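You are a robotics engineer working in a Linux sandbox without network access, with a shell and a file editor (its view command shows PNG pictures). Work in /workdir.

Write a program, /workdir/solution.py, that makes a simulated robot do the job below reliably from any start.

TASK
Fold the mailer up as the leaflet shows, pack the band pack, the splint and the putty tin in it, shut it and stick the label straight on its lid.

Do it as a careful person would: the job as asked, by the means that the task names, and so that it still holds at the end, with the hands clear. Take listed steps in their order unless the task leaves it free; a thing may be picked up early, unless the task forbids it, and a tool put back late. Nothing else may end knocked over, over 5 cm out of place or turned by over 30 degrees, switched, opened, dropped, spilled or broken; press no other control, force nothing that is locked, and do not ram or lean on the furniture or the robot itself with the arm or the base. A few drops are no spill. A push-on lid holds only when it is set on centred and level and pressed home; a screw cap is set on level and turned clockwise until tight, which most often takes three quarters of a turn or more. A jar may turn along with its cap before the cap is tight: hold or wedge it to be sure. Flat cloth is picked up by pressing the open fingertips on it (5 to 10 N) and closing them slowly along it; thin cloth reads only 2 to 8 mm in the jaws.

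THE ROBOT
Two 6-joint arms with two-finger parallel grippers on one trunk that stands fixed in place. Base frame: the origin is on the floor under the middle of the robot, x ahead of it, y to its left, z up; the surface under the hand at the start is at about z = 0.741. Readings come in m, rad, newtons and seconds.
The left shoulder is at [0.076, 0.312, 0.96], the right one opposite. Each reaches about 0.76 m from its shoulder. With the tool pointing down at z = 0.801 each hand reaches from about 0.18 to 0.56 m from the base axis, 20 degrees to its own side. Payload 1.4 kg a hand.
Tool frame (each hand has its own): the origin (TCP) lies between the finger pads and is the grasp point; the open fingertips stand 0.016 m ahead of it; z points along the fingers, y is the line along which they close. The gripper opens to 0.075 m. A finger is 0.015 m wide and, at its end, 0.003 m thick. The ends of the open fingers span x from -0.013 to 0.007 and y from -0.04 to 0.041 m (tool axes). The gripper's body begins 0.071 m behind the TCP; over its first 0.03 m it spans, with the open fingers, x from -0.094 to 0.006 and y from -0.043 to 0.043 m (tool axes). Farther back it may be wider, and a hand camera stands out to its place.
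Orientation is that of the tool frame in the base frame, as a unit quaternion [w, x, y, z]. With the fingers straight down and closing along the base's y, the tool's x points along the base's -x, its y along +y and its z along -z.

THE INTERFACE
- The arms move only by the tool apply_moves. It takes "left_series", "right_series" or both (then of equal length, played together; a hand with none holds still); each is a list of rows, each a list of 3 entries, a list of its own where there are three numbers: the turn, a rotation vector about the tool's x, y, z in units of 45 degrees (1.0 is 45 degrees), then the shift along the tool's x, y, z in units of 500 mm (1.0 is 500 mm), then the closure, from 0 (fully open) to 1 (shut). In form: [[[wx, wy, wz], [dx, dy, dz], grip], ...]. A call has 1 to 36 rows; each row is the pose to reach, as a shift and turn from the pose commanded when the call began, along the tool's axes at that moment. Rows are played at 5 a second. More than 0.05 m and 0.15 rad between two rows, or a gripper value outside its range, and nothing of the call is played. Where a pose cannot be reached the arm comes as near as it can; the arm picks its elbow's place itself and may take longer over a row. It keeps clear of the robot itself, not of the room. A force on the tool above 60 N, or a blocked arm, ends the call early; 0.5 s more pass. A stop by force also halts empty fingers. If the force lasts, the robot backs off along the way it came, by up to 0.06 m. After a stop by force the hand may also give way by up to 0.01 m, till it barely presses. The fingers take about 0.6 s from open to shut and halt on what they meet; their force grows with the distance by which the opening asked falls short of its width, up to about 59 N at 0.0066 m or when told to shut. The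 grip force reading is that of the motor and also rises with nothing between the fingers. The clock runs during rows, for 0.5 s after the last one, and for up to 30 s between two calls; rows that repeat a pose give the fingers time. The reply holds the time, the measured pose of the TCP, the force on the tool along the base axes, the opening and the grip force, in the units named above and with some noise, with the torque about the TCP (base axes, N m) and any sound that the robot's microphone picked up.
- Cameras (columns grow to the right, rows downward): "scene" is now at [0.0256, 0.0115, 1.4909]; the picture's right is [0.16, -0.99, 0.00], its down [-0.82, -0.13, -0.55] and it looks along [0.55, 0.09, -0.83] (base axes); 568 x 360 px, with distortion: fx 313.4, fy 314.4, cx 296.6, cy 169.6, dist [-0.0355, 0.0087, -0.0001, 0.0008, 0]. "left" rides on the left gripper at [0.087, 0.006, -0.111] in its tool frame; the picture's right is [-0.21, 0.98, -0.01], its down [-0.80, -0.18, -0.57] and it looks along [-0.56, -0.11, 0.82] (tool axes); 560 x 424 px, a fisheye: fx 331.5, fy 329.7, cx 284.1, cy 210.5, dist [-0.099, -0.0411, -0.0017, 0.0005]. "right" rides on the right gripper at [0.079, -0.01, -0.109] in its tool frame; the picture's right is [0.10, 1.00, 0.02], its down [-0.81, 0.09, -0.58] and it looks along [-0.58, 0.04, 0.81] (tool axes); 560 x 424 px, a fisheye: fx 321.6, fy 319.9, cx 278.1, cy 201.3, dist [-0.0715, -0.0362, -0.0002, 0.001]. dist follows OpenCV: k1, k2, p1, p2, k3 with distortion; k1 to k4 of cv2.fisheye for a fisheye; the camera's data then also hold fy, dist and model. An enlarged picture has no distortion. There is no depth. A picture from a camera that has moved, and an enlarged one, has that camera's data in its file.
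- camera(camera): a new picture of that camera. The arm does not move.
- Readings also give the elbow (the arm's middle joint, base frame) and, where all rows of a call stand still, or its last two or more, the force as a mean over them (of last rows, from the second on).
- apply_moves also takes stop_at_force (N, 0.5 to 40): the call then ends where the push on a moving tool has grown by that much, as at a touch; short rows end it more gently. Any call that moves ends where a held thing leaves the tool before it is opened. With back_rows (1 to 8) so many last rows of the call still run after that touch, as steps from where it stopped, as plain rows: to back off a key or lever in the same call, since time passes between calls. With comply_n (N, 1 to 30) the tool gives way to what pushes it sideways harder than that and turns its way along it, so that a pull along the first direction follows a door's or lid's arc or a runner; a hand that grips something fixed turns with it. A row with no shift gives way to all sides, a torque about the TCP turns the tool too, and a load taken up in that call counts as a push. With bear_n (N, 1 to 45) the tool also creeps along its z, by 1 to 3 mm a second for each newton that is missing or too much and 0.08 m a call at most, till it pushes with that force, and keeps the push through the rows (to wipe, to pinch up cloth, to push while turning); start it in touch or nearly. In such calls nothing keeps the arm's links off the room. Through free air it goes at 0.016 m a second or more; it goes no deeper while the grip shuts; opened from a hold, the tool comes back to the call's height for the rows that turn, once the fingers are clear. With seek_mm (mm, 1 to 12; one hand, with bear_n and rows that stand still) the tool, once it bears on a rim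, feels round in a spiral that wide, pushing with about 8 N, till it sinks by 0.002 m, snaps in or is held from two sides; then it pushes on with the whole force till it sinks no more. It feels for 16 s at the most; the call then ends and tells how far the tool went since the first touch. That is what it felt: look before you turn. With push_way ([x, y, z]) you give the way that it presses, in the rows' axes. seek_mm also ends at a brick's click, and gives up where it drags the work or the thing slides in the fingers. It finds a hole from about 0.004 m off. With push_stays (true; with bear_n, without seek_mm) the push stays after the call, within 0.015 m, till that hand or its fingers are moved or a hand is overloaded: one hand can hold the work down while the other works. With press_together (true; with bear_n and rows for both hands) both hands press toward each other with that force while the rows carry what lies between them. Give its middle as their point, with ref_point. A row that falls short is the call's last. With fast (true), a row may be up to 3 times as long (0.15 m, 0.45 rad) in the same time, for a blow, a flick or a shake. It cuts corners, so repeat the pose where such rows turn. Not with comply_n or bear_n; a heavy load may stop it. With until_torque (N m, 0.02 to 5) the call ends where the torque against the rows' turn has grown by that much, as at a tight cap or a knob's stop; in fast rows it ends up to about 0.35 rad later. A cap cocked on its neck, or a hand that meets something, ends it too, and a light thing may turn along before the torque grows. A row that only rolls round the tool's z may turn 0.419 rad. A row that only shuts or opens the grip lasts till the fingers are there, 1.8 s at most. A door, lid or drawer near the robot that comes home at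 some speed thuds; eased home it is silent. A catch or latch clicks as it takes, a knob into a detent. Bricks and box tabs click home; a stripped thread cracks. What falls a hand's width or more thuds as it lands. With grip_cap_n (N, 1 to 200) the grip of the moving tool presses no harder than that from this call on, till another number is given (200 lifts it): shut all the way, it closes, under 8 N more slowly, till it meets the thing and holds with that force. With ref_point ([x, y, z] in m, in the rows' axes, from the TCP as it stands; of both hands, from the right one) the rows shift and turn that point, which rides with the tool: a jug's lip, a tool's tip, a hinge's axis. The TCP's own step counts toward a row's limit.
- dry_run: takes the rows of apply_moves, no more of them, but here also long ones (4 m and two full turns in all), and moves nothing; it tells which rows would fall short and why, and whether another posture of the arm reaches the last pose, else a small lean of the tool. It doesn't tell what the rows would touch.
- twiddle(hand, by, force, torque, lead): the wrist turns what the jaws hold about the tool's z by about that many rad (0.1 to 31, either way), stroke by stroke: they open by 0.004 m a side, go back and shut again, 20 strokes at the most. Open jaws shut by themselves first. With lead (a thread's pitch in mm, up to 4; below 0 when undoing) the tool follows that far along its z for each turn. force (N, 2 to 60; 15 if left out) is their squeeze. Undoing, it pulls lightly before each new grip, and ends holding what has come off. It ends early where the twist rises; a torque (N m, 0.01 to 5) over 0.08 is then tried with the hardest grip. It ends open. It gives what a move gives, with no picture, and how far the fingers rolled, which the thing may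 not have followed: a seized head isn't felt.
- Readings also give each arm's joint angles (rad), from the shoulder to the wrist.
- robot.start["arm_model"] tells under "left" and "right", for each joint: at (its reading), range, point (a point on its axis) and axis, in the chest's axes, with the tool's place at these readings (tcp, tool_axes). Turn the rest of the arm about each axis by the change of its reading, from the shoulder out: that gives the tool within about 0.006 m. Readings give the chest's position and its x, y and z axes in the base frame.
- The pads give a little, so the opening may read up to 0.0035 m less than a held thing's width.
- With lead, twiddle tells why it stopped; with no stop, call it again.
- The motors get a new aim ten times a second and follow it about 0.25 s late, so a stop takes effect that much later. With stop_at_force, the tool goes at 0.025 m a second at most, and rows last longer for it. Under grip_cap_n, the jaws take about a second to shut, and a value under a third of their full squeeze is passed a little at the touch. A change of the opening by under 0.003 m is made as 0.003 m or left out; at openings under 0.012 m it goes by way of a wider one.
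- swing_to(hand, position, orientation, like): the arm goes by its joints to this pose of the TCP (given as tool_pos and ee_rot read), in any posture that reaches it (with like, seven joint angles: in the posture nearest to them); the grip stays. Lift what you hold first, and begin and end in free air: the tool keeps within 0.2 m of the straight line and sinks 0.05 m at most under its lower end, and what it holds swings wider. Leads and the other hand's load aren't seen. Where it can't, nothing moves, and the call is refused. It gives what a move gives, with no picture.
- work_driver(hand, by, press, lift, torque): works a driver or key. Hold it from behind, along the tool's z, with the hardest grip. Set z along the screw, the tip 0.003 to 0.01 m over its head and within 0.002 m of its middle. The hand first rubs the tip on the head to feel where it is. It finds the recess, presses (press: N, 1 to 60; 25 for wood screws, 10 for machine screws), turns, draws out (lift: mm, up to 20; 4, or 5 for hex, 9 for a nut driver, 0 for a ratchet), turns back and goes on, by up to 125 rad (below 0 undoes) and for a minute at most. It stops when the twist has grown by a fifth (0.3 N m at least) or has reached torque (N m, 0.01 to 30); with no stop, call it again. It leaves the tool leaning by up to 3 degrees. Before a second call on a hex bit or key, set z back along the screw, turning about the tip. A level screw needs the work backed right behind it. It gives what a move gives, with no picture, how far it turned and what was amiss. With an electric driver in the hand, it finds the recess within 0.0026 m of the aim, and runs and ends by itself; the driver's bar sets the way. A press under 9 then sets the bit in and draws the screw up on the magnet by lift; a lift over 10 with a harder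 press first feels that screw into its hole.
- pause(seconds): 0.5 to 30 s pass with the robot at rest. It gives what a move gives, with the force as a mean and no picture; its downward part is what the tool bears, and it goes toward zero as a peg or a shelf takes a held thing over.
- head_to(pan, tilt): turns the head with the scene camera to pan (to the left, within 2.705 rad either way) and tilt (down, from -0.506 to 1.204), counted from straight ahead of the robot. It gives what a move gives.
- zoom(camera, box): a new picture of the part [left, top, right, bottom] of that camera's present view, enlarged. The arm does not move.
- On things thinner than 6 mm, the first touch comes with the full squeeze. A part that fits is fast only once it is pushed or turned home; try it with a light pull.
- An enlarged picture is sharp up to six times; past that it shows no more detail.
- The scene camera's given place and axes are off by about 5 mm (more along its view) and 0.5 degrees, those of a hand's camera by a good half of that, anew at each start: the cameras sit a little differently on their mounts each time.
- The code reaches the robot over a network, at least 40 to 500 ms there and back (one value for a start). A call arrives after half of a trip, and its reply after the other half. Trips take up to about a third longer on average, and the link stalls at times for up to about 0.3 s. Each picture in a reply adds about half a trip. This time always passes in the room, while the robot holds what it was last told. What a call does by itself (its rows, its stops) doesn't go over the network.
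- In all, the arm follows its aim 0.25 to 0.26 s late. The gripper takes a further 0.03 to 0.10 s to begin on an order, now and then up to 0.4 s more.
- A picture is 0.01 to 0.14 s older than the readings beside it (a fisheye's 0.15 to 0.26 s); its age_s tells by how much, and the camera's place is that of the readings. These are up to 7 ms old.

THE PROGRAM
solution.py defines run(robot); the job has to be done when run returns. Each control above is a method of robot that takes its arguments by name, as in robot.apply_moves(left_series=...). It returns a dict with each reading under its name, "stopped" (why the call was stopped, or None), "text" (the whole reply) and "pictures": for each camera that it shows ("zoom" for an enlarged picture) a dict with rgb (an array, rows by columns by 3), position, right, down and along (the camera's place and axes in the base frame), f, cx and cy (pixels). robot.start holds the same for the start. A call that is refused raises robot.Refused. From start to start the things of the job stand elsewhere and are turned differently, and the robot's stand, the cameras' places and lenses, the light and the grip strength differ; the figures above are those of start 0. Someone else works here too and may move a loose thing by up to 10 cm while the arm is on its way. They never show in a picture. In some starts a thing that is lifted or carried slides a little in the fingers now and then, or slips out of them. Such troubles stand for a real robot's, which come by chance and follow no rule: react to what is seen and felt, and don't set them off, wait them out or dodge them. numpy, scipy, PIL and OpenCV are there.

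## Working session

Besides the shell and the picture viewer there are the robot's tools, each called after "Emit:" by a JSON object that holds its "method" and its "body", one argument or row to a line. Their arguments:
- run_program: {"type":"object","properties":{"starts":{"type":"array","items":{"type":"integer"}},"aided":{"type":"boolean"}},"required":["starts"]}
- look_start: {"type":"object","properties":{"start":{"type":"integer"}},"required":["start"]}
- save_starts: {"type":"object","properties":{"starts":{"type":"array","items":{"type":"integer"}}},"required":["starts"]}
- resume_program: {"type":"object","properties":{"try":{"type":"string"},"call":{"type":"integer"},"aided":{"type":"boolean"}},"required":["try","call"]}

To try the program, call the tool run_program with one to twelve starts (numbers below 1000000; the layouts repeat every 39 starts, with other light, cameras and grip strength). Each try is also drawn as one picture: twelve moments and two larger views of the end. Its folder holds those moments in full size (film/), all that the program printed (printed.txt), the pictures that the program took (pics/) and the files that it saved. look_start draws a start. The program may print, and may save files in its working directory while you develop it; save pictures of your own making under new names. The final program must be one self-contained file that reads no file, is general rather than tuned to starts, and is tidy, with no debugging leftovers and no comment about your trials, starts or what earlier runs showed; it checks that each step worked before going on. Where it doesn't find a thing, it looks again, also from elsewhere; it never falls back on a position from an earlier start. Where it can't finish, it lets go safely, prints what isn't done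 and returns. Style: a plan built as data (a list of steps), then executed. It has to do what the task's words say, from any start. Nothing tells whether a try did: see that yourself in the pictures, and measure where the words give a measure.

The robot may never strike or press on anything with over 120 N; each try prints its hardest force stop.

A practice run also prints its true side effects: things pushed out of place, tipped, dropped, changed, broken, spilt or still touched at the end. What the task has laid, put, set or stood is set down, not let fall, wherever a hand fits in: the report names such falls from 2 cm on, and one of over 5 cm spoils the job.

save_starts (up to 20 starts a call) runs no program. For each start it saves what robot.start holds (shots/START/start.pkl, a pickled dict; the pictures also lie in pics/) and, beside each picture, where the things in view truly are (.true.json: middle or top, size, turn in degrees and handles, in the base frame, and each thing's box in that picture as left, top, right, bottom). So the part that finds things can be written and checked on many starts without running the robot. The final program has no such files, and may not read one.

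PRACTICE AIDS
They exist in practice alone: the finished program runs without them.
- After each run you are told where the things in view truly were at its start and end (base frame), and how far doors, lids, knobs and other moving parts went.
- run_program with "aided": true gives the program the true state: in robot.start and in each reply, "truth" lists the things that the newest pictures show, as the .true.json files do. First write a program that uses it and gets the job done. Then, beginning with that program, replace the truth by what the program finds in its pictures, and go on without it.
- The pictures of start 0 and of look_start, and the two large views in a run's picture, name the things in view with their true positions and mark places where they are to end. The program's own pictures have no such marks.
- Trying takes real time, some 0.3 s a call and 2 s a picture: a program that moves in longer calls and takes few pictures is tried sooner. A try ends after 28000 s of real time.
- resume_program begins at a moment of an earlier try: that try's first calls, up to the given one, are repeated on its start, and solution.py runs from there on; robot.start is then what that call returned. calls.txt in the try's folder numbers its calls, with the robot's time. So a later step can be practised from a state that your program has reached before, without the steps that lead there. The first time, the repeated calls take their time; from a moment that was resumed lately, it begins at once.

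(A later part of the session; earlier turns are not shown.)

Emit:
{"method": "run_program", "body": {
  "starts": [12],
  "aided": true
}}

```text
start 12: the program ran to its end; ended at 70 s after 34 calls; force stops 0; side effects: none; picture: runs/022_start12/film.png
truly, at the start (base frame, m): mailer middle [0.45, 0.119, 0.736], turned -84.0 degrees; band pack middle [0.473, -0.23, 0.743], turned -16.0 degrees; mailer inside top [0.454, 0.119, 0.737], turned -84.0 degrees; splint middle [0.573, 0.466, 0.744], turned 74.0 degrees; putty tin middle [0.482, 0.424, 0.743], turned 27.0 degrees; label middle [0.66, -0.149, 0.809], turned -109.0 degrees; mailer right front ear middle [0.372, -0.017, 0.736], turned to -0.0 degrees (shut 90.0, open 0.0); mailer right wall top middle [0.468, -0.05, 0.736], turned to 0.0 degrees (shut 90.0, open 0.0); mailer right inner wall middle [0.472, -0.084, 0.736], turned to 0.0 degrees (shut 90.0, open 0.0); mailer right outer wall middle [0.464, -0.015, 0.736], turned to 0.0 degrees (shut 90.0, open 0.0); mailer front wall middle [0.358, 0.109, 0.736], turned to 0.0 degrees (shut 90.0, open 0.0); mailer right back ear middle [0.555, 0.002, 0.736], turned to 0.0 degrees (shut 90.0, open 0.0); mailer back wall middle [0.543, 0.129, 0.736], turned to -0.0 degrees (shut 90.0, open 0.0); mailer left front ear middle [0.346, 0.236, 0.736], turned to -0.0 degrees (shut 90.0, open 0.0); mailer left inner wall middle [0.429, 0.322, 0.736], turned to 0.0 degrees (shut 90.0, open 0.0); mailer right lid wing middle [0.647, 0.024, 0.736], turned to 0.0 degrees (shut 90.0, open 0.0)
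truly, at the end (base frame, m): mailer middle [0.43, 0.12, 0.736], turned -80.0 degrees; band pack middle [0.473, -0.23, 0.743], turned -16.0 degrees; mailer inside top [0.434, 0.121, 0.738], turned -80.0 degrees; splint middle [0.573, 0.466, 0.744], turned 74.0 degrees; putty tin middle [0.482, 0.424, 0.743], turned 27.0 degrees; label middle [0.66, -0.149, 0.809], turned -109.0 degrees; mailer right inner wall middle [0.465, -0.081, 0.736], turned to 0.3 degrees (shut 90.0, open 0.0); mailer right wall top middle [0.459, -0.047, 0.736], turned to -0.3 degrees (shut 90.0, open 0.0); mailer left back ear middle [0.496, 0.254, 0.758], turned to 41.4 degrees (shut 90.0, open 0.0); mailer right outer wall middle [0.453, -0.013, 0.736], turned to 0.0 degrees (shut 90.0, open 0.0); mailer left wall top middle [0.401, 0.288, 0.737], turned to -0.2 degrees (shut 90.0, open 0.0); mailer left inner wall middle [0.395, 0.322, 0.737], turned to 0.3 degrees (shut 90.0, open 0.0); mailer left outer wall middle [0.407, 0.253, 0.736], turned to 0.6 degrees (shut 90.0, open 0.0); mailer right front ear middle [0.361, -0.021, 0.738], turned to 1.4 degrees (shut 90.0, open 0.0); mailer right back ear middle [0.542, 0.011, 0.741], turned to 1.4 degrees (shut 90.0, open 0.0); mailer left lid wing middle [0.591, 0.266, 0.753], turned to -1.4 degrees (shut 90.0, open 0.0)
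truly, parts that move: mailer right front ear turns from 90 (shut) to 0 (open) degrees: -0 at the start, -0 to 2.6 on the way, 1.4 at the end; mailer right wall top turns from 90 (shut) to 0 (open) degrees: 0 at the start, -0.3 to 3.7 on the way, -0.3 at the end; mailer right inner wall turns from 90 (shut) to 0 (open) degrees: 0 at the start, 0 to 3.4 on the way, 0.3 at the end; mailer right outer wall turns from 90 (shut) to 0 (open) degrees: 0 at the start, 0 to 4 on the way, 0 at the end; mailer front wall turns from 90 (shut) to 0 (open) degrees: 0 at the start, 0 to 0 on the way, 0 at the end; mailer right back ear turns from 90 (shut) to 0 (open) degrees: 0 at the start, 0 to 1.4 on the way, 1.4 at the end; mailer back wall turns from 90 (shut) to 0 (open) degrees: -0 at the start, -0 to 27.5 on the way, 10 at the end; mailer left front ear turns from 90 (shut) to 0 (open) degrees: -0 at the start, -0 to -0 on the way, -0 at the end
```

```bash
cd /workdir && W=200 sh l.sh 3 0.9 | grep -v plan
```

```text
[5s] held: r tip[23.4 22.8 -2.4] F[ 5.3 -0.2 20.7] o0  M[450, 119, 736] -84 t0 | 
[14s] prise 12 want[-119.3   87.    46.6]: l tip[-113.9   87.7   51.5] F[-6.4  4.1  6.1] o36  M[450, 119, 736] -84 t0 | Lbe=52
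[16s] prise 14 want[-145.1   87.    41.7]: l tip[-145.8   87.2   43.2] F[ 1.1 -7.8  0.3] o36  M[450, 119, 736] -84 t0 | Lbe=23
[19s] prise 18 want[-122.3   90.    33.9]: l tip[-123.1   89.    31.6] F[-1.6  2.7 -1.8] o36  M[450, 119, 736] -84 t0 | Lbe=30
[21s] prise 20 want[-115.8   98.    16.8]: l tip[-119.    99.9   19. ] F[-0.5 -0.9  1.1] o4  M[450, 119, 736] -84 t0 | Lbe=40
       M[450, 119, 736] -84 t0 | Lbe=40
[23s] turn 3 want[-113.5   82.7   35.9]: l tip[-115.6   90.1   33.3] F[ 0.5  6.2 -5.3] o6  M[449, 120, 736] -83 t0 | B=15 Lbe=55
[25s] turn 5 want[-113.5   60.5   41.9]: l tip[-121.7   72.3   40. ] F[ 1.9  5.2 -3.4] o9  M[441, 125, 736] -82 t0 | B=27 Lbe=60
       M[441, 125, 736] -82 t0 | B=27 Lbe=60
[31s] back 3 want[-113.5   82.7   35.9]: l tip[-122.9   79.2   34.4] F[-1.7 -1.2  2.5] o5  M[441, 126, 736] -82 t0 | B=16 Lbe=56
[34s] out: l tip[-150.1   59.3   72.2] F[ 0.4  1.5 -1. ] o30  M[441, 126, 736] -82 t0 | B=10 Lbe=32
M[441, 126, 736] -82 t0 | B=10 Lbe=32
[41s] held: r tip[200.9  -3.7  -3.1] F[-0.3 -2.5 25.2] o0  M[439, 124, 736] -82 t0 | B~9 Lbe=32
[46s] plough 4 want[-84.  124.5 -33.7]: l tip[-102.7  116.4   -0.4] F[-15.7 -18.   29.5] o0  M[440, 123, 736] -83 t0 | B=8 Lbe=82
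       M[440, 123, 736] -83 t0 | B=8 Lbe=82
[49s] plough 6 want[-84.  116.5  14.5]: l tip[-94.9 129.3  15.1] F[-1.1 -0.9  1.3] o0  M[441, 123, 742] -83 t3 | B=10 Lbe=49 Rfe=1 Ro=1 Rt=1
[51s] plough 8 want[-84.   93.4  41.4]: l tip[-85.7  98.9  35.9] F[-0.4  2.5 -2.2] o0  M[441, 122, 758] -83 t9 | B=10 Lbe=41 Lo=-6 Rfe=1 Ri=3 Ro=3 Rt=3
       M[441, 122, 758] -83 t9 | B=10 Lbe=41 Lo=-6 Rfe=1 Ri=3 Ro=3 Rt=3
[53s] plough 10 want[-84.   64.5  50.3]: l tip[-91.3  73.   44.4] F[-1.   5.5 -1. ] o0  M[441, 121, 764] -83 t11 | B=10 Lbe=53 Lo=-1 Rfe=2 Ri=3 Ro=4 Rt=4
[55s] plough 12 want[-84.   41.7  46. ]: l tip[-93.6  64.   40.7] F[-3.3  6.2 -0.9] o0  M[436, 120, 761] -82 t10 | B=10 Lbe=54 Lo=-1 Rfe=2 Ri=3 Ro=4 Rt=3
[56s] plough 14 want[-84.   22.8  30.5]: l tip[-97.   46.2  24.4] F[-5.8  7.8 -0.7] o0  M[425, 119, 752] -79 t7 | B=10 Lbe=59 Rfe=3 Ri=2 Ro=3 Rt=2
       M[425, 119, 751] -79 t7 | B=10 Lbe=59 Rfe=3 Ri=2 Ro=3 Rt=2
[63s] dwell: l tip[-97.3  45.6  24.1] F[-3.5  3.7 -1.3] o0  M[424, 119, 752] -78 t7 | B=10 Lbe=59 Rfe=3 Ri=2 Ro=3 Rt=2
[66s] back 7 want[-84.   93.4  41.4]: l tip[-84.   93.1  38.5] F[-0.3  0.6 -0.1] o0  M[430, 119, 760] -80 t10 | B=10 Lbe=41 Lo=-8 Lt=-1 Lw=-2 Rbe=1 Rfe=2 Ri=3 Ro=4 Rt=3
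[68s] out: l tip[-169.3   71.    62.8] F[ 2.6 -1.2 -0.4] o0  M[430, 121, 736] -80 t0 | B~10 Lbe=41 Lw=-1 Rbe=1 Rfe=1
M[430, 121, 736] -80 t0 | B~10 Lbe=41 Lw=-1 Rbe=1 Rfe=1
```

View /workdir/tmp/m.jpg

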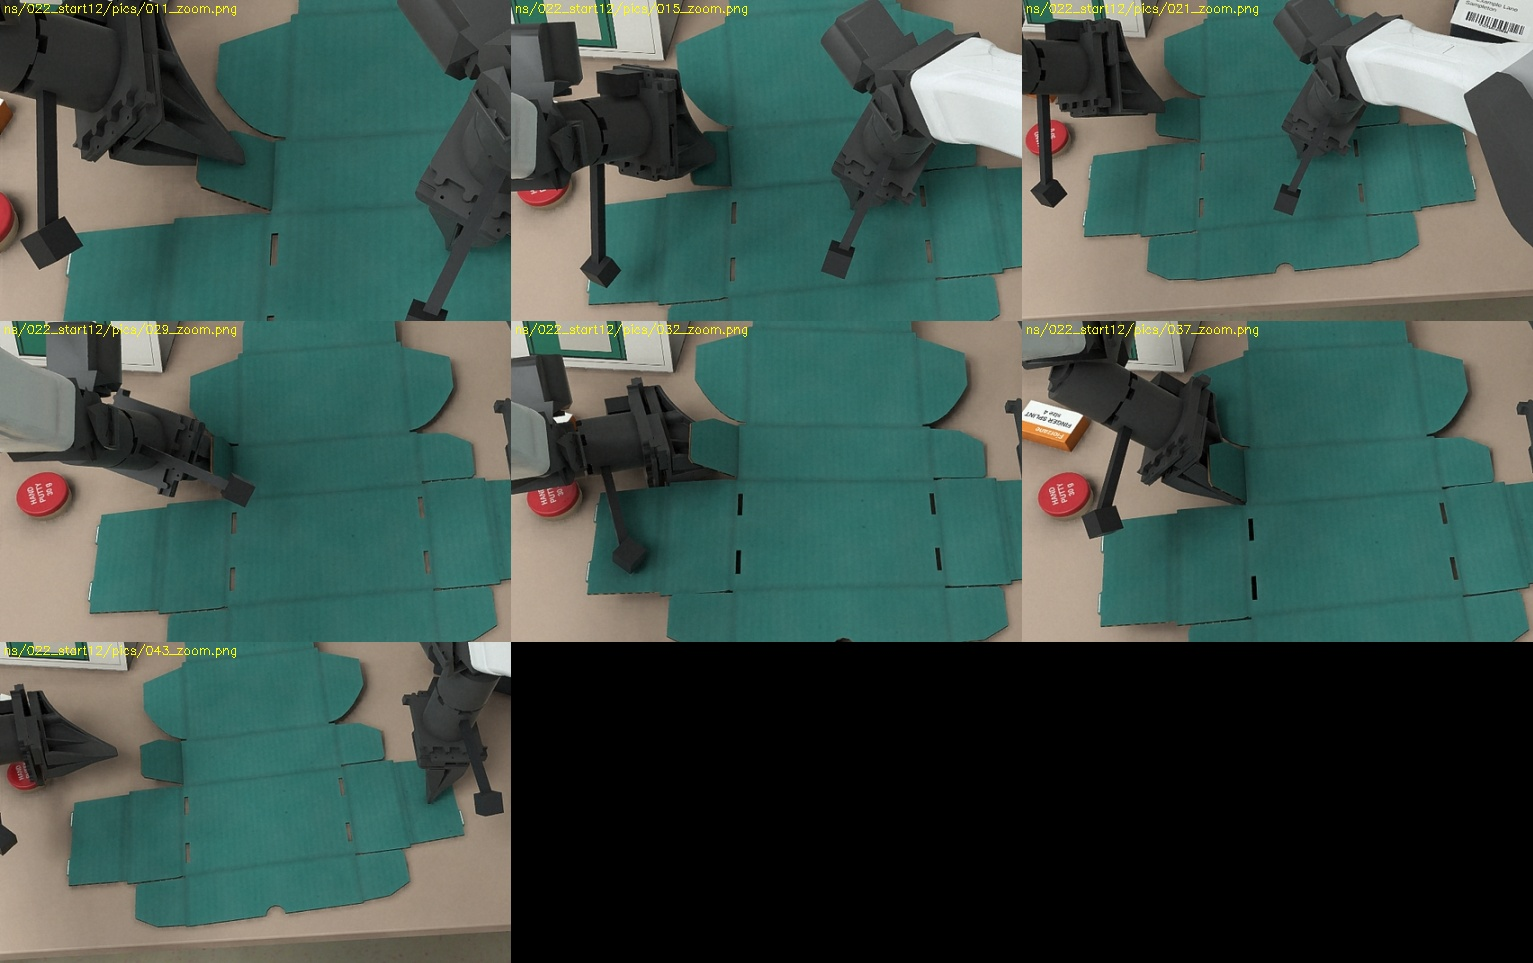

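```bash
cd /workdir && python3 - <<'EOF'
s=open('src/work.py').read()
s=s.replace('''    def tip(self, hand):''','''    def settle(self, hand, goal, within=0.0015, most=0.05, rounds=5):
        """Leads the command on until the fingertips have come to where the goal has them."""
        arm, led = self.arms[hand], np.zeros(3)
        for _ in range(rounds):
            short = apply(goal, TIP) - apply(arm.at, TIP)
            if np.linalg.norm(short) < within or np.linalg.norm(led + short) > most:
                break
            led += short
            self.rig.move({hand: [pose(None, short) @ arm.aim]}, 0.06)
        return np.linalg.norm(apply(goal, TIP) - apply(arm.at, TIP))

    def tip(self, hand):''',1)
open('src/work.py','w').write(s)
s=open('src/fold.py').read()
s=s[:s.index('def wall_lifting')]+'''def wall_push(wall, angle, radius):
    """About the force that holds the front or back wall at an angle, at a distance (mm) from its crease."""
    return folded({wall: angle})[wall][:3, 2] * (50 + 0.9 * angle) / radius


def wall_shovelling(hand, top=60):
    """Stops that slide the lower of the open fingers under a back ear and on under the wall, and lift the wall."""
    s = SIDE[hand]
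    brushed = ("back", f"{hand} back ear")
    way = unit((-s * 0.85, 0.5, -0.53))
    flat = np.array([axes(z, roll * np.cross(z, EZ)) for z in rot(np.outer([-10, 0, 10, 20], EZ) * -s * DEG) @ way
                     for roll in (1, -1)])
    stops = [touch((s * x, y, z), EZ, None, -EZ, flat, closure=0, without=brushed, speed=0.04)
             for x, y, z in ((175, 90, 20), (170, 90, 2), (135, 100, 0), (108, 105, 0), (82, 108, 3))]
    for angle in np.linspace(0, top, 5)[1:]:
        place = folded({"back": angle})["back"]
        like = both(near(2, (-s, 0.2, -0.4), 30), near(1, place[:3, 2], 50, True))
        stops.append(touch(apply(place, np.array([s * 82, 108, -6]) * MM) / MM, None, like, -place[:3, 2], closure=0,
                           angles={"back": angle}, force=wall_push("back", angle, 48), without=brushed, speed=0.04))
    return stops


def wall_ploughing(hand, start, over):
    """Stops that bring shut fingers in under the raised back wall from its side and push it over."""
    s = SIDE[hand]
    like = near(2, (-s, 0, -1), 45)
    brushed = ("back", f"{hand} back ear")
    entry = [touch((s * x, 112, 2), EZ, near(2, (-s, 0.15, -0.6), 20), without=brushed) for x in (180, 130, 96)]
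    return entry + [behind("back", s * 80, 112, {"back": a}, like, force=wall_push("back", a, 50), without=brushed,
                           speed=0.05) for a in np.linspace(max(start + 10, 36), over, 11)]
'''
open('src/fold.py','w').write(s)
EOF
cat > exp/e12.py <<'EOF'
def run(robot):
    b=stored_bench(robot);rig=b.rig;h='left';s=-1;t=1
    ts=prising((s*100,t*87),s*EX,57);P=b.plan(h,ts)
    t2=wall_shovelling(h);P2=b.plan(h,t2);show(b,P2[4:])
    t3=wall_ploughing(h,20,153);P3=b.plan(h,t3);show(b,P3)
    b.hold('right',(0,-10),ts+t2+t3[:10],np.vstack([P,P2,P3]),force=(-2,1,-28));state(b,'held','right');show(b,[b.arms['right'].at])
    b.travel(h,P[0],SCOOP);parts(b,h,ts,P,(),'prise')
    sync(b)
    b.travel(h,P2[0],0);parts(b,h,t2,P2,(4,5,7),'shovel',(5,-1),(-90,t*90,30),70)
    b.settle(h,P2[-1]);state(b,'settled',h)
    rig.wait(3)
    parts(b,h,t2[:5:-1],P2[:5:-1],(),'back')
    rig.move({h:[b.arms[h].aim@pose(None,[0,0,-0.09])]});state(b,'out',h);log(tstr(shot(b)))
    if FAKE: TRUE_ANGLES['back']=20
    sync(b)
    ts,P=t3,P3
    b.travel(h,P[0]);parts(b,h,ts,P,(4,6,8,10,12),'plough',(4,8,-1),(-30,30,60),100)
    b.settle(h,P[-1]);state(b,'settled',h)
    rig.wait(5);state(b,'dwell',h)
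    parts(b,h,ts[:6:-1],P[:6:-1],(),'back')
    rig.move({h:[b.arms[h].aim@pose(None,[0,0,-0.09])]});state(b,'out',h)
    b.let_go('right');log(tstr(shot(b)))
EOF
sh b.sh e12 && N=3500 python3 tools/fake.py 12 2>&1 | grep -E "plan|Trouble|Error|cpu|line" | cut -c1-330
```

```text
   plan z+7+4-4 x+5-8+0; z+7+4-4 x+4-8+0; z+7+4-4 x+4-8+0; z+9+2-2 x+2-9-2; z+9+2-2 x+1-8-4;
 cpu 0.09448957443237305
  File "/workdir/tools/fake.py", line 29, in <module>
  File "/workdir/solution.py", line 943, in run
    t3=wall_ploughing(h,20,153);P3=b.plan(h,t3);show(b,P3)
  File "/workdir/solution.py", line 722, in plan
    return plan_stroke(self.mailer, stops, rooms)[0]
  File "/workdir/solution.py", line 539, in plan_stroke
    raise Trouble(f"the {room.hand} hand has {lack} at stop {len(trail)} of its stroke")
solution.Trouble: the left hand has no room at stop 3 of its stroke
```

```bash
cd /workdir && python3 - <<'EOF'
s=open('src/fold.py').read()
s=s.replace('''behind("back", s * 80, 112, {"back": a}, like, force=wall_push("back", a, 50), without=brushed,
                           speed=0.05)''','''behind("back", s * max(80, 96 - a / 6), 112, {"back": a}, like, force=wall_push("back", a, 50),
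                           without=brushed, speed=0.05)''')
open('src/fold.py','w').write(s)
EOF
sh b.sh e12 && N=3500 python3 tools/fake.py 12 2>&1 | grep -E "plan|Trouble|Error|cpu|line|plough" | cut -c1-330
```

```text
   plan z+7+4-4 x+5-8+0; z+7+4-4 x+4-8+0; z+7+4-4 x+4-8+0; z+9+2-2 x+2-9-2; z+9+2-2 x+1-8-4;
   plan z+6+2-6 x+2-9+0; z+7+2-5 x+2-9+0; z+7+2-5 x+2-9+0; z+8+2-4 x+2-9+0; z+7+4-4 x+4-8+0; z+9+2-2 x+2-9+0; z+9+2-2 x+2-9+0; z+8+0-4 x+1-9+2; z+8+0-4 x+1-9+2; z+8+0-4 x+1-9+2; z+7+0-5 x+1-9+2; z+6-2-6 x+1-8+3; z+6-2-6 x+1-8+3; z+6-2-6 x+1-8+3;
   plan z+0-1-9 x+9+2+0;
[35s] plough 4 want[-90.  113.7  15.6]: l tip[-87.3 111.2  22.1] F[0.7 0.  0.4] o0  M[450, 119, 736] -84 t0 | B~20
[37s] plough 6 want[-86.1 102.   36.2]: l tip[-83.4  95.8  41. ] F[0.7 0.  0.4] o0  M[450, 119, 736] -84 t0 | B~20
[38s] plough 8 want[-82.2  79.2  50.2]: l tip[-80.   71.3  49.5] F[0.7 0.  0.4] o0  M[450, 119, 736] -84 t0 | B~20
[40s] plough 10 want[-80.   57.7  53. ]: l tip[-79.   47.   45.9] F[0.7 0.  0.4] o0  M[450, 119, 736] -84 t0 | B~20
[41s] plough 12 want[-80.   34.7  44.9]: l tip[-83.2  20.8  35.2] F[0.7 0.  0.4] o0  M[450, 119, 736] -84 t0 | B~20
[42s] plough 14 want[-80.   18.4  28.1]: l tip[-85.6   8.1  13.4] F[0.7 0.  0.4] o0  M[450, 119, 736] -84 t0 | B~20
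 cpu 0.47772693634033203
  File "/workdir/tools/fake.py", line 29, in <module>
  File "/workdir/solution.py", line 959, in run
  File "/workdir/solution.py", line 648, in move
  File "/workdir/solution.py", line 671, in play
  File "/workdir/tools/fake.py", line 22, in apply_moves
AssertionError: (np.float64(0.033153200642638006), np.float64(0.20099191566760233))
```

```bash
cd /workdir && python3 - <<'EOF'
s=open('src/motion.py').read()
old=s[s.index("        rows = {hand: [] for hand in paths}\n"):s.index("    def follow(self")]
new='''        rows = {hand: [] for hand in paths}
        last = {hand: (self.arms[hand].told, self.arms[hand].closure) for hand in paths}
        for goals, pace in zip(zip(*paths.values()), np.broadcast_to(speed, len(next(iter(paths.values()))))):
            goals = [goal if isinstance(goal, tuple) else (goal, last[hand][1]) for hand, goal in zip(paths, goals)]
            goals = {hand: (self.arms[hand].to_read(T), closure) for hand, (T, closure) in zip(paths, goals)}
            gaps = np.array([gap(last[hand][0], goals[hand][0]) for hand in paths])
            count = max(1, math.ceil(5 * np.max(gaps / [pace, spin]) - 0.05))
            shares = np.arange(1, count + 1) / count
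            for hand in paths:
                (A, a), (B, b) = last[hand], goals[hand]
                rows[hand] += zip(blend(A, B, shares), a + (b - a) * shares)
            last = goals
        return self.play(rows, **options)

'''
s=s.replace(old,new)
open('src/motion.py','w').write(s)
s=open('exp/e12.py').read()
s=s.replace("ts+t2+t3[:10],np.vstack([P,P2,P3]),force=(-2,1,-28))","ts+t2+t3[:11],np.vstack([P,P2,P3]),force=(-2,1,-28),like=near(2,(-1,.9,-1),25))").replace("(0,-10)","(5,-20)")
s=s.replace("""    rig.move({h:[b.arms[h].aim@pose(None,[0,0,-0.09])]});state(b,'out',h)
    b.let""","""    rig.move({h:[b.arms[h].aim@pose(None,[0,0,-0.07])]});state(b,'out',h)
    b.let""")
open('exp/e12.py','w').write(s)
EOF
sh b.sh e12 && N=3500 python3 tools/fake.py 12 2>&1 | grep -E "plan|Trouble|Error|cpu|line" | tail -n +3 | cut -c1-330
```

```text
   plan z+0+1-9 x+9-2-1;
 cpu 0.3773949146270752
```

Emit:
{"method": "run_program", "body": {
  "starts": [12],
  "aided": true
}}

```text
start 12: the program ran to its end; ended at 69 s after 33 calls; force stops 0; side effects: kit box is still touched; picture: runs/023_start12/film.png
truly, at the start (base frame, m): mailer middle [0.45, 0.119, 0.736], turned -84.0 degrees; band pack middle [0.473, -0.23, 0.743], turned -16.0 degrees; mailer inside top [0.454, 0.119, 0.737], turned -84.0 degrees; splint middle [0.573, 0.466, 0.744], turned 74.0 degrees; putty tin middle [0.482, 0.424, 0.743], turned 27.0 degrees; label middle [0.66, -0.149, 0.809], turned -109.0 degrees; mailer right front ear middle [0.372, -0.017, 0.736], turned to -0.0 degrees (shut 90.0, open 0.0); mailer right wall top middle [0.468, -0.05, 0.736], turned to 0.0 degrees (shut 90.0, open 0.0); mailer right inner wall middle [0.472, -0.084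, 0.736], turned to 0.0 degrees (shut 90.0, open 0.0); mailer right outer wall middle [0.464, -0.015, 0.736], turned to 0.0 degrees (shut 90.0, open 0.0); mailer front wall middle [0.358, 0.109, 0.736], turned to 0.0 degrees (shut 90.0, open 0.0); mailer right back ear middle [0.555, 0.002, 0.736], turned to 0.0 degrees (shut 90.0, open 0.0); mailer back wall middle [0.543, 0.129, 0.736], turned to -0.0 degrees (shut 90.0, open 0.0); mailer left front ear middle [0.346, 0.236, 0.736], turned to -0.0 degrees (shut 90.0, open 0.0); mailer left inner wall middle [0.429, 0.322, 0.736], turned to 0.0 degrees (shut 90.0, open 0.0); mailer right lid wing middle [0.647, 0.024, 0.736], turned to 0.0 degrees (shut 90.0, open 0.0)
truly, at the end (base frame, m): mailer middle [0.446, 0.115, 0.736], turned -84.0 degrees; band pack middle [0.473, -0.23, 0.743], turned -16.0 degrees; mailer inside top [0.45, 0.116, 0.737], turned -84.0 degrees; splint middle [0.573, 0.466, 0.744], turned 74.0 degrees; putty tin middle [0.482, 0.424, 0.743], turned 27.0 degrees; label middle [0.66, -0.149, 0.809], turned -109.0 degrees; mailer front wall middle [0.354, 0.106, 0.736], turned to 0.1 degrees (shut 90.0, open 0.0); mailer left back ear middle [0.507, 0.248, 0.765], turned to 21.1 degrees (shut 90.0, open 0.0); mailer left lid wing middle [0.576, 0.245, 0.829], turned to 1.4 degrees (shut 90.0, open 0.0); mailer right front ear middle [0.369, -0.021, 0.736], turned to 0.0 degrees (shut 90.0, open 0.0); mailer right outer wall middle [0.461, -0.019, 0.736], turned to 0.1 degrees (shut 90.0, open 0.0); mailer back wall middle [0.528, 0.124, 0.76], turned to 49.0 degrees (shut 90.0, open 0.0); mailer left wall top middle [0.429, 0.284, 0.736], turned to 0.3 degrees (shut 90.0, open 0.0); mailer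 left outer wall middle [0.432, 0.25, 0.736], turned to 0.0 degrees (shut 90.0, open 0.0); mailer left inner wall middle [0.425, 0.318, 0.736], turned to -0.0 degrees (shut 90.0, open 0.0); mailer right wall top middle [0.464, -0.053, 0.736], turned to 0.0 degrees (shut 90.0, open 0.0)
truly, parts that move: mailer right front ear turns from 90 (shut) to 0 (open) degrees: -0 at the start, -0 to -0 on the way, 0 at the end; mailer right wall top turns from 90 (shut) to 0 (open) degrees: 0 at the start, 0 to 0 on the way, 0 at the end; mailer right inner wall turns from 90 (shut) to 0 (open) degrees: 0 at the start, 0 to 0 on the way, 0 at the end; mailer right outer wall turns from 90 (shut) to 0 (open) degrees: 0 at the start, 0 to 0.1 on the way, 0.1 at the end; mailer front wall turns from 90 (shut) to 0 (open) degrees: 0 at the start, 0 to 0.1 on the way, 0.1 at the end; mailer right back ear turns from 90 (shut) to 0 (open) degrees: 0 at the start, 0 to 0 on the way, 0 at the end; mailer back wall turns from 90 (shut) to 0 (open) degrees: -0 at the start, -0 to 96.2 on the way, 49 at the end; mailer left front ear turns from 90 (shut) to 0 (open) degrees: -0 at the start, -0 to -0 on the way, 0 at the end
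```

```bash
cd /workdir && W=200 sh l.sh 3 0.8 | grep -v plan
```

```text
[6s] held: r tip[ 10.7 -34.   -9.7] F[ 2.5 -0.6 24.1] o0  M[450, 119, 736] -84 t0 | 
[16s] prise 14 want[-145.1   87.    41.7]: l tip[-146.6   89.7   43.5] F[-0.1  3.6 -1.4] o36  M[450, 118, 736] -84 t0 | Lbe=19
[22s] shovel 4 want[-93.2 114.4  35.2]: l tip[-96.7 116.3  37.8] F[-0.7 -1.7  0.6] o75  M[450, 118, 736] -84 t0 | Lbe=29
[23s] shovel 5 want[-67.2 117.4  38.2]: l tip[-90.7 119.8  37.4] F[-8.8  0.5  1.3] o75  M[450, 118, 736] -84 t0 | Lbe=34
       M[450, 118, 736] -84 t0 | Lbe=34
[25s] shovel 7 want[-69.3 113.5  53.7]: l tip[-88.  120.7  41.6] F[-3.3  4.1 -4.6] o75  M[451, 118, 736] -85 t0 | B=4 Lbe=34
[27s] shovel 9 want[-71.2  74.4  70.8]: l tip[-85.3  91.   54.4] F[-1.2  7.  -6.1] o75  M[451, 118, 736] -85 t0 | B=21 Lbe=40
       M[451, 118, 736] -85 t0 | B=21 Lbe=40
[30s] settled: l tip[-80.8  80.3  69.1] F[-8.5  5.5 -5.9] o75  M[451, 117, 736] -85 t0 | B=47 Lbe=40
[37s] back 3 want[-69.3 113.5  53.7]: l tip[-79.6 119.7  50.4] F[-3.3  1.1 -1.3] o75  M[451, 115, 736] -86 t0 | B=24 Lbe=35
[39s] out: l tip[-140.9   72.9   92.8] F[ 0.1  1.6 -0.4] o75  M[451, 116, 736] -86 t0 | B=19 Lbe=19
M[451, 116, 736] -86 t0 | B=19 Lbe=19
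[44s] plough 4 want[-97.  109.7  15.6]: l tip[-99.7 109.4  16.6] F[-0.2  1.1 -0.5] o0  M[451, 116, 736] -86 t0 | B=24 Lbe=44 lid=-1
       M[451, 116, 736] -86 t0 | B=24 Lbe=44 lid=-1
[46s] plough 6 want[-92.7  98.1  36.2]: l tip[-97.5 102.8  27.2] F[-0.6 -2.8 -1.4] o0  M[451, 116, 736] -86 t0 | B=40 Lbe=36 lid=-1
[48s] plough 8 want[-88.   75.5  50.2]: l tip[-97.5  83.1  38.9] F[-0.2  0.2 -2.1] o0  M[451, 116, 736] -86 t0 | B=70 Lbe=22 lid=-1
       M[451, 116, 736] -86 t0 | B=70 Lbe=22 lid=-1
[50s] plough 10 want[-85.   54.1  53. ]: l tip[-96.7  65.2  42.6] F[-4.5  9.4 -1. ] o0  M[450, 116, 736] -86 t0 | B=95 Lbe=22 lid=-1
[52s] plough 12 want[-84.2  31.1  44.9]: l tip[-96.8  60.5  41.2] F[-3.8 10.5  1.6] o0  M[449, 116, 736] -85 t0 | B=96 Lbe=22 lid=-1
[53s] plough 14 want[-83.7  14.8  28.1]: l tip[-95.1  60.8  34.8] F[-1.3  9.6  4.9] o0  M[449, 116, 736] -85 t0 | B=96 Lbe=22
       M[449, 116, 736] -85 t0 | B=96 Lbe=22
[55s] settled: l tip[-94.1  55.9  34.8] F[-7.7 15.5  9.7] o0  M[449, 116, 736] -85 t0 | B=96 Lbe=22 Lw=2
[61s] dwell: l tip[-94.2  55.6  34.5] F[-4.8 12.7  7.6] o0  M[449, 116, 736] -85 t0 | B=96 Lbe=21 Lw=2
[65s] back 7 want[-88.   75.5  50.2]: l tip[-93.8  73.1  39.4] F[ 0.7 -1.4 -1.3] o0  M[447, 117, 736] -84 t0 | B=78 Lbe=20 Lw=1
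[67s] out: l tip[-156.3  100.4   56. ] F[ 0.9 -4.   1.5] o0  M[447, 117, 736] -84 t0 | B=49 Lbe=21 Lw=1
M[446, 115, 736] -84 t0 | B=49 Lbe=21 Lw=1
```

View /workdir/tmp/m.jpg

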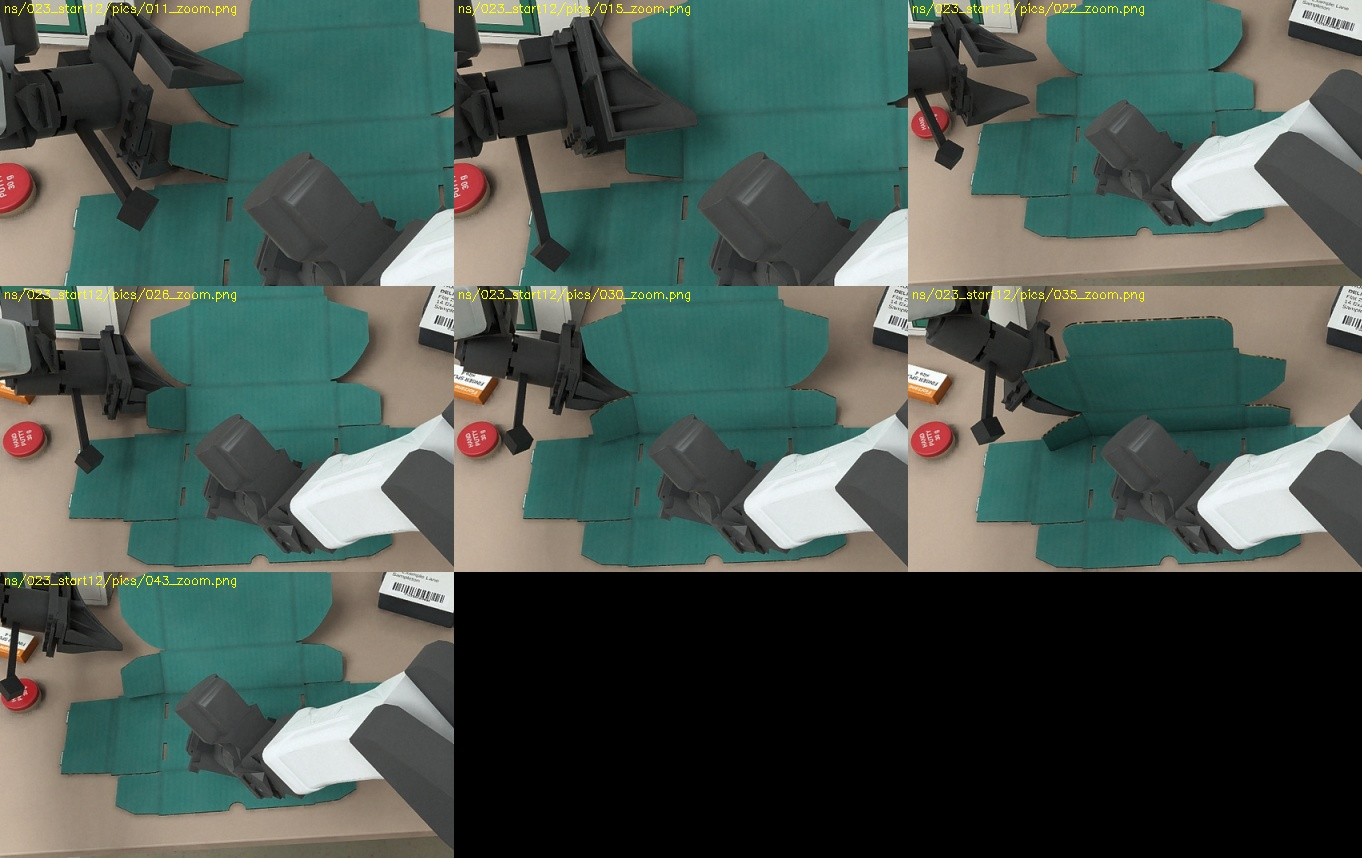

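```bash
cd /workdir && python3 - <<'EOF'
s=open('src/work.py').read()
old=s[s.index("    def settle("):s.index("    def tip(self")]
new='''    def short_of(self, hand, goal):
        return apply(goal, TIP) - apply(self.arms[hand].at, TIP)

    def led_stroke(self, hand, stops, poses, most=0.03, repeats=0):
        """A stroke stop by stop, in which the command leads on by as much as the load holds the fingertips back."""
        lead = np.zeros(3)
        for stop, T in list(zip(stops, poses)) + [(stops[-1], poses[-1])] * repeats:
            (goal, closure), = self.pushed(hand, [stop], [T])
            self.rig.move({hand: [(pose(None, lead) @ goal, closure)]}, stop.speed)
            lead = lead + 0.7 * self.short_of(hand, T)
            lead *= min(1, most / (np.linalg.norm(lead) + 1e-9))

'''
s=s.replace(old,new).replace("rise=0.02)","rise=0.04)")
open('src/work.py','w').write(s)
s=open('src/fold.py').read()
s=s[:s.index('def wall_push')]+'''def wall_push(wall, angle, radius):
    """About the force that holds the front or back wall at an angle, at a distance (mm) from its crease."""
    return folded({wall: angle})[wall][:3, 2] * (80 + 1.2 * angle) / radius


def wall_forking(hand, over):
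    """Stops that take up the back wall at the root of an ear, get the ear between the fingers and turn the wall over.

    An ear that stands in would prop the wall on the side panel, so the fingers keep it flat.
    """
    s = SIDE[hand]
    brushed = ("back", f"{hand} back ear", f"{hand} wing")

    def turns(slants, outs, rolls):
        return np.array([rot(EX * roll * DEG) @ rot(EZ * s * out * DEG)
                         @ axes((-s * math.cos(slant * DEG), 0, -math.sin(slant * DEG)), EZ)
                         for slant in slants for out in outs for roll in rolls])

    low = turns([58], [-10, 0], [-7])
    stops = [touch((s * x, y, z), EZ, None, EY, low, closure=0, without=brushed, speed=0.05)
             for x, y, z in ((172, 102, 20), (168, 102, 1), (135, 108, 0), (108, 112, 0))]
    for angle in (15, 30, 45, 60, 75, 88, *np.linspace(100, over, 5)):
        def at(*values):
            return np.interp(angle, (0, 30, 60, 88, 155), values)

        tip = apply(folded({"back": angle})["back"], np.array([s * at(107, 102, 94, 86, 86), 112, at(-3, -5, -4, -1, -1)]) * MM)
        choice = turns(at(58, 50, 42, 40, 45) + np.array([0, 8]), at(-5, -5, 0, 8, 10) + np.array([-4, 0, 4]),
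                       [at(-7, -5, -5, 0, 58)])
        stops.append(touch(tip / MM, None, None, EY, choice, closure=closure_for(at(75, 70, 45, 8, 10)),
                           angles={"back": angle}, force=wall_push("back", angle, 50), without=brushed, speed=0.05))
    return stops
'''
open('src/fold.py','w').write(s)
s=open('exp/dev.py').read()
s+='''
_move=Rig.move
TRACE=[]
def _moved(self,paths,*a,**k):
    r=_move(self,paths,*a,**k)
    if TRACE: TRACE[0]()
    return r
Rig.move=_moved
def led(b,h,ts,P,tag,shots=(),at=(0,0,30),w=100,**k):
    n=[0]
    def f():
        i=min(n[0],len(P)-1);n[0]+=1
        if n[0] in shots: r=shot(b,at,w);b.rig.reply['truth']=r.get('truth',[])
        state(b,f'{tag} {n[0]} want{apply(inverse(b.mailer)@P[i],TIP)*1000}',h)
    TRACE.append(f);b.led_stroke(h,ts,P,**k);TRACE.clear()
'''
s=s.replace("np.set_printoptions(precision=1,suppress=True,linewidth=200)","np.set_printoptions(formatter={'float':lambda v:'%.0f'%v},linewidth=200)")
s=s.replace("if abs(a)>0.6","if abs(a)>2.5")
open('exp/dev.py','w').write(s)
EOF
cat > exp/e12.py <<'EOF'
def run(robot):
    b=stored_bench(robot);rig=b.rig;h='left';s=-1;t=1
    ts=prising((s*100,t*87),s*EX,57);P=b.plan(h,ts)
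    t2=wall_forking(h,153);P2=b.plan(h,t2);show(b,P2[3:])
    b.hold('right',(5,-20),ts+t2[:12],np.vstack([P,P2]),force=(-2,1,-28),like=near(2,(-1,.9,-1),25));state(b,'held','right');show(b,[b.arms['right'].at])
    b.travel(h,P[0],SCOOP);parts(b,h,ts,P,(),'prise')
    sync(b)
    b.travel(h,P2[0],0);parts(b,h,t2[:4],P2[:4],(),'entry',(-1,),(-90,t*90,30),70)
    led(b,h,t2[4:],P2[4:],'fork',(2,4,6,13),(-50,40,50),90,repeats=2)
    rig.wait(5)
    parts(b,h,t2[:7:-1],P2[:7:-1],(),'back');rig.grip(h,0.2)
    rig.move({h:[b.arms[h].at@pose(None,[0,0,-0.08])]});state(b,'out',h)
    b.let_go('right');log(tstr(shot(b)))
EOF
cat > f.sh <<'EOF'
cd /workdir; sh b.sh $1 && N=9000 python3 tools/fake.py ${2:-12} 2>&1 | grep -E "plan|Trouble|Error|cpu|, in " | cut -c1-330
EOF
sh f.sh e12
```

```text
   plan z+5+0-8 x+8+2+5; z+4+0-8 x+8+1+4; z+5-1-8 x+8+1+5; z+5-1-7 x+7+0+5; z+6-1-7 x+7+0+6; z+6-1-7 x+7-1+6; z+7-1-6 x+6-1+7; z+7+0-6 x+6-2+6; z+7+1-6 x+6-4+6; z+6+2-6 x+6-5+5; z+6+3-5 x+6-6+4; z+6+4-5 x+6-6+2;
   plan z+0+1-9 x+9-2-1;
 cpu 0.19341063499450684
```

Emit:
{"method": "run_program", "body": {
  "starts": [12],
  "aided": true
}}

```text
start 12: the program ran to its end; ended at 54 s after 30 calls; force stops 0; side effects: none; picture: runs/024_start12/film.png
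truly, at the start (base frame, m): mailer middle [0.45, 0.119, 0.736], turned -84.0 degrees; band pack middle [0.473, -0.23, 0.743], turned -16.0 degrees; mailer inside top [0.454, 0.119, 0.737], turned -84.0 degrees; splint middle [0.573, 0.466, 0.744], turned 74.0 degrees; putty tin middle [0.482, 0.424, 0.743], turned 27.0 degrees; label middle [0.66, -0.149, 0.809], turned -109.0 degrees; mailer right front ear middle [0.372, -0.017, 0.736], turned to -0.0 degrees (shut 90.0, open 0.0); mailer right wall top middle [0.468, -0.05, 0.736], turned to 0.0 degrees (shut 90.0, open 0.0); mailer right inner wall middle [0.472, -0.084, 0.736], turned to 0.0 degrees (shut 90.0, open 0.0); mailer right outer wall middle [0.464, -0.015, 0.736], turned to 0.0 degrees (shut 90.0, open 0.0); mailer front wall middle [0.358, 0.109, 0.736], turned to 0.0 degrees (shut 90.0, open 0.0); mailer right back ear middle [0.555, 0.002, 0.736], turned to 0.0 degrees (shut 90.0, open 0.0); mailer back wall middle [0.543, 0.129, 0.736], turned to -0.0 degrees (shut 90.0, open 0.0); mailer left front ear middle [0.346, 0.236, 0.736], turned to -0.0 degrees (shut 90.0, open 0.0); mailer left inner wall middle [0.429, 0.322, 0.736], turned to 0.0 degrees (shut 90.0, open 0.0); mailer right lid wing middle [0.647, 0.024, 0.736], turned to 0.0 degrees (shut 90.0, open 0.0)
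truly, at the end (base frame, m): mailer middle [0.449, 0.118, 0.736], turned -84.0 degrees; band pack middle [0.473, -0.23, 0.743], turned -16.0 degrees; mailer inside top [0.453, 0.118, 0.737], turned -84.0 degrees; splint middle [0.573, 0.466, 0.744], turned 74.0 degrees; putty tin middle [0.482, 0.424, 0.743], turned 27.0 degrees; label middle [0.66, -0.149, 0.809], turned -109.0 degrees; mailer front wall middle [0.357, 0.109, 0.736], turned to 0.0 degrees (shut 90.0, open 0.0); mailer left back ear middle [0.528, 0.252, 0.744], turned to 18.8 degrees (shut 90.0, open 0.0); mailer right front ear middle [0.371, -0.018, 0.736], turned to 0.0 degrees (shut 90.0, open 0.0); mailer right outer wall middle [0.463, -0.017, 0.736], turned to 0.0 degrees (shut 90.0, open 0.0); mailer left outer wall middle [0.436, 0.252, 0.736], turned to 0.0 degrees (shut 90.0, open 0.0); mailer left wall top middle [0.433, 0.287, 0.736], turned to -0.0 degrees (shut 90.0, open 0.0); mailer back wall middle [0.542, 0.127, 0.736], turned to -0.0 degrees (shut 90.0, open 0.0); mailer left inner wall middle [0.429, 0.321, 0.736], turned to 0.0 degrees (shut 90.0, open 0.0); mailer right wall top middle [0.466, -0.051, 0.736], turned to -0.0 degrees (shut 90.0, open 0.0); mailer left front ear middle [0.346, 0.235, 0.736], turned to 0.0 degrees (shut 90.0, open 0.0)
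truly, parts that move: mailer right front ear turns from 90 (shut) to 0 (open) degrees: -0 at the start, -0 to -0 on the way, 0 at the end; mailer right wall top turns from 90 (shut) to 0 (open) degrees: 0 at the start, 0 to 0 on the way, -0 at the end; mailer right inner wall turns from 90 (shut) to 0 (open) degrees: 0 at the start, 0 to 0 on the way, 0 at the end; mailer right outer wall turns from 90 (shut) to 0 (open) degrees: 0 at the start, 0 to 0 on the way, 0 at the end; mailer front wall turns from 90 (shut) to 0 (open) degrees: 0 at the start, 0 to 0 on the way, 0 at the end; mailer right back ear turns from 90 (shut) to 0 (open) degrees: 0 at the start, 0 to 0 on the way, 0 at the end; mailer back wall turns from 90 (shut) to 0 (open) degrees: -0 at the start, -0 to -0 on the way, -0 at the end; mailer left front ear turns from 90 (shut) to 0 (open) degrees: -0 at the start, -0 to -0 on the way, 0 at the end
```

```bash
cd /workdir && W=200 sh l.sh 3 0.8 | grep -v plan
```

```text
[6s] held: r tip[10 -35 -8] F[0 2 24] o0  M[450, 119, 736] -84 t0 | 
[16s] prise 14 want[-145 87 42]: l tip[-147 89 44] F[1 -8 1] o36  M[450, 118, 736] -84 t0 | Lbe=18
[22s] entry 4 want[-102 74 9]: l tip[-113 84 9] F[-1 -0 1] o75  M[450, 118, 736] -84 t0 | Lbe=19
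       M[450, 118, 736] -84 t0 | Lbe=19
[24s] fork 1 want[-102 75 13]: l tip[-101 76 22] F[-0 -5 2] o75  M[450, 118, 736] -84 t0 | Lbe=19
[25s] fork 2 want[-102 72 24]: l tip[-99 69 28] F[0 -1 1] o70  M[450, 118, 736] -84 t0 | Lbe=19
[27s] fork 3 want[-100 72 36]: l tip[-99 67 35] F[-0 -1 0] o58  M[450, 118, 736] -84 t0 | Lbe=19
[28s] fork 4 want[-97 68 45]: l tip[-97 62 44] F[2 -5 1] o45  M[450, 118, 736] -84 t0 | Lbe=19
[29s] fork 5 want[-93 65 50]: l tip[-95 59 46] F[0 -4 0] o25  M[450, 118, 736] -84 t0 | Lbe=19
[31s] fork 6 want[-88 61 52]: l tip[-88 59 46] F[2 -6 1] o8  M[450, 118, 736] -84 t0 | Lbe=19
[32s] fork 7 want[-88 50 51]: l tip[-88 43 40] F[-0 6 -2] o8  M[450, 118, 736] -84 t0 | Lbe=19
[33s] fork 8 want[-88 39 47]: l tip[-87 34 39] F[-2 5 -3] o8  M[450, 118, 736] -84 t0 | Lbe=19
[35s] fork 9 want[-88 29 40]: l tip[-90 25 33] F[-2 4 -3] o8  M[450, 118, 736] -84 t0 | Lbe=19
[36s] fork 10 want[-88 21 32]: l tip[-89 18 26] F[-1 0 1] o8  M[450, 118, 736] -84 t0 | Lbe=19
[37s] fork 11 want[-88 14 22]: l tip[-91 15 16] F[0 0 1] o10  M[450, 118, 736] -84 t0 | Lbe=19
[38s] fork 12 want[-88 14 22]: l tip[-90 12 16] F[-1 1 -1] o10  M[450, 118, 736] -84 t0 | Lbe=19
[39s] fork 13 want[-88 14 22]: l tip[-90 10 16] F[-0 1 -1] o10  M[450, 118, 736] -84 t0 | Lbe=19
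[49s] back 7 want[-93 65 50]: l tip[-90 48 49] F[-2 6 -2] o25  M[450, 118, 736] -84 t0 | Lbe=19
[52s] out: l tip[-142 66 111] F[1 -3 1] o60  M[450, 118, 736] -84 t0 | Lbe=19
M[449, 118, 736] -84 t0 | Lbe=19
```

View /workdir/tmp/m.jpg

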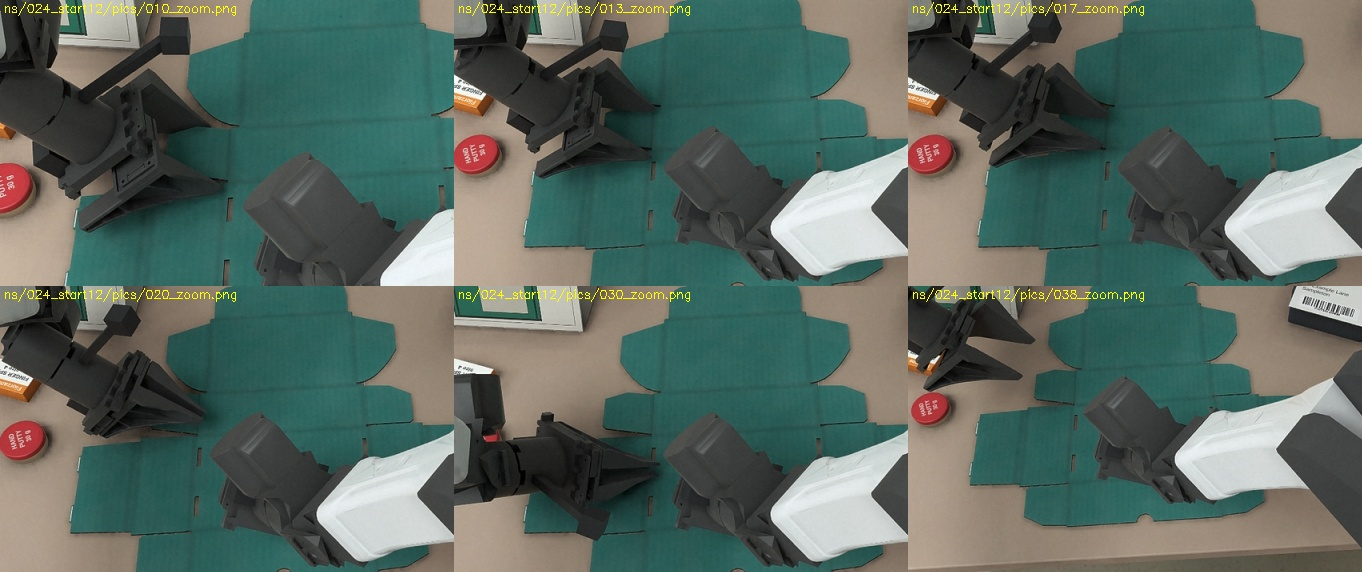

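```bash
cd /workdir && cat > exp/e13.py <<'EOF'
def run(robot):
    import pickle
    rig=Rig(robot);rnd=np.random.default_rng(1);D=[]
    for k in range(70):
        goal={}
        for h in HANDS:
            s=SIDE[h]
            while True:
                if k%7==0:
                    T=pose(rot(rnd.normal(0,.35,3))@axes((0.3,0.4*s,-1),-EX),(rnd.uniform(.33,.5),-s*rnd.uniform(.17,.35),rnd.uniform(.88,.93)))
                else:
                    T=pose(None,rnd.normal(0,rnd.choice([.003,.012]),3))@rig.arms[h].told@pose(rot(rnd.normal(0,rnd.choice([.0,.06]),3)))
                if solve_arm(h,T)[1]>0.15 and T[2,3]>0.87: break
            goal[h]=T
        n=max(max(math.ceil(gap(rig.arms[h].told,goal[h])[0]/0.015),math.ceil(gap(rig.arms[h].told,goal[h])[1]/0.12)) for h in HANDS)
        before={h:(solve_arm(h,rig.arms[h].told)[0],solve_arm(h,rig.arms[h].read)[0]) for h in HANDS}
        rig.play({h:[(T,1.0) for T in blend(rig.arms[h].told,goal[h],np.arange(1,n+1)/n)] for h in HANDS})
        r={h:solve_arm(h,rig.arms[h].read)[0] for h in HANDS}
        if k%3==0: rig.wait(1.0)
        D.append({h:(*before[h],solve_arm(h,rig.arms[h].told)[0],r[h],solve_arm(h,rig.arms[h].read)[0]) for h in HANDS})
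    pickle.dump(D,open('lag.pkl','wb'))
EOF
sh b.sh e13
```

```text
(no output)
```

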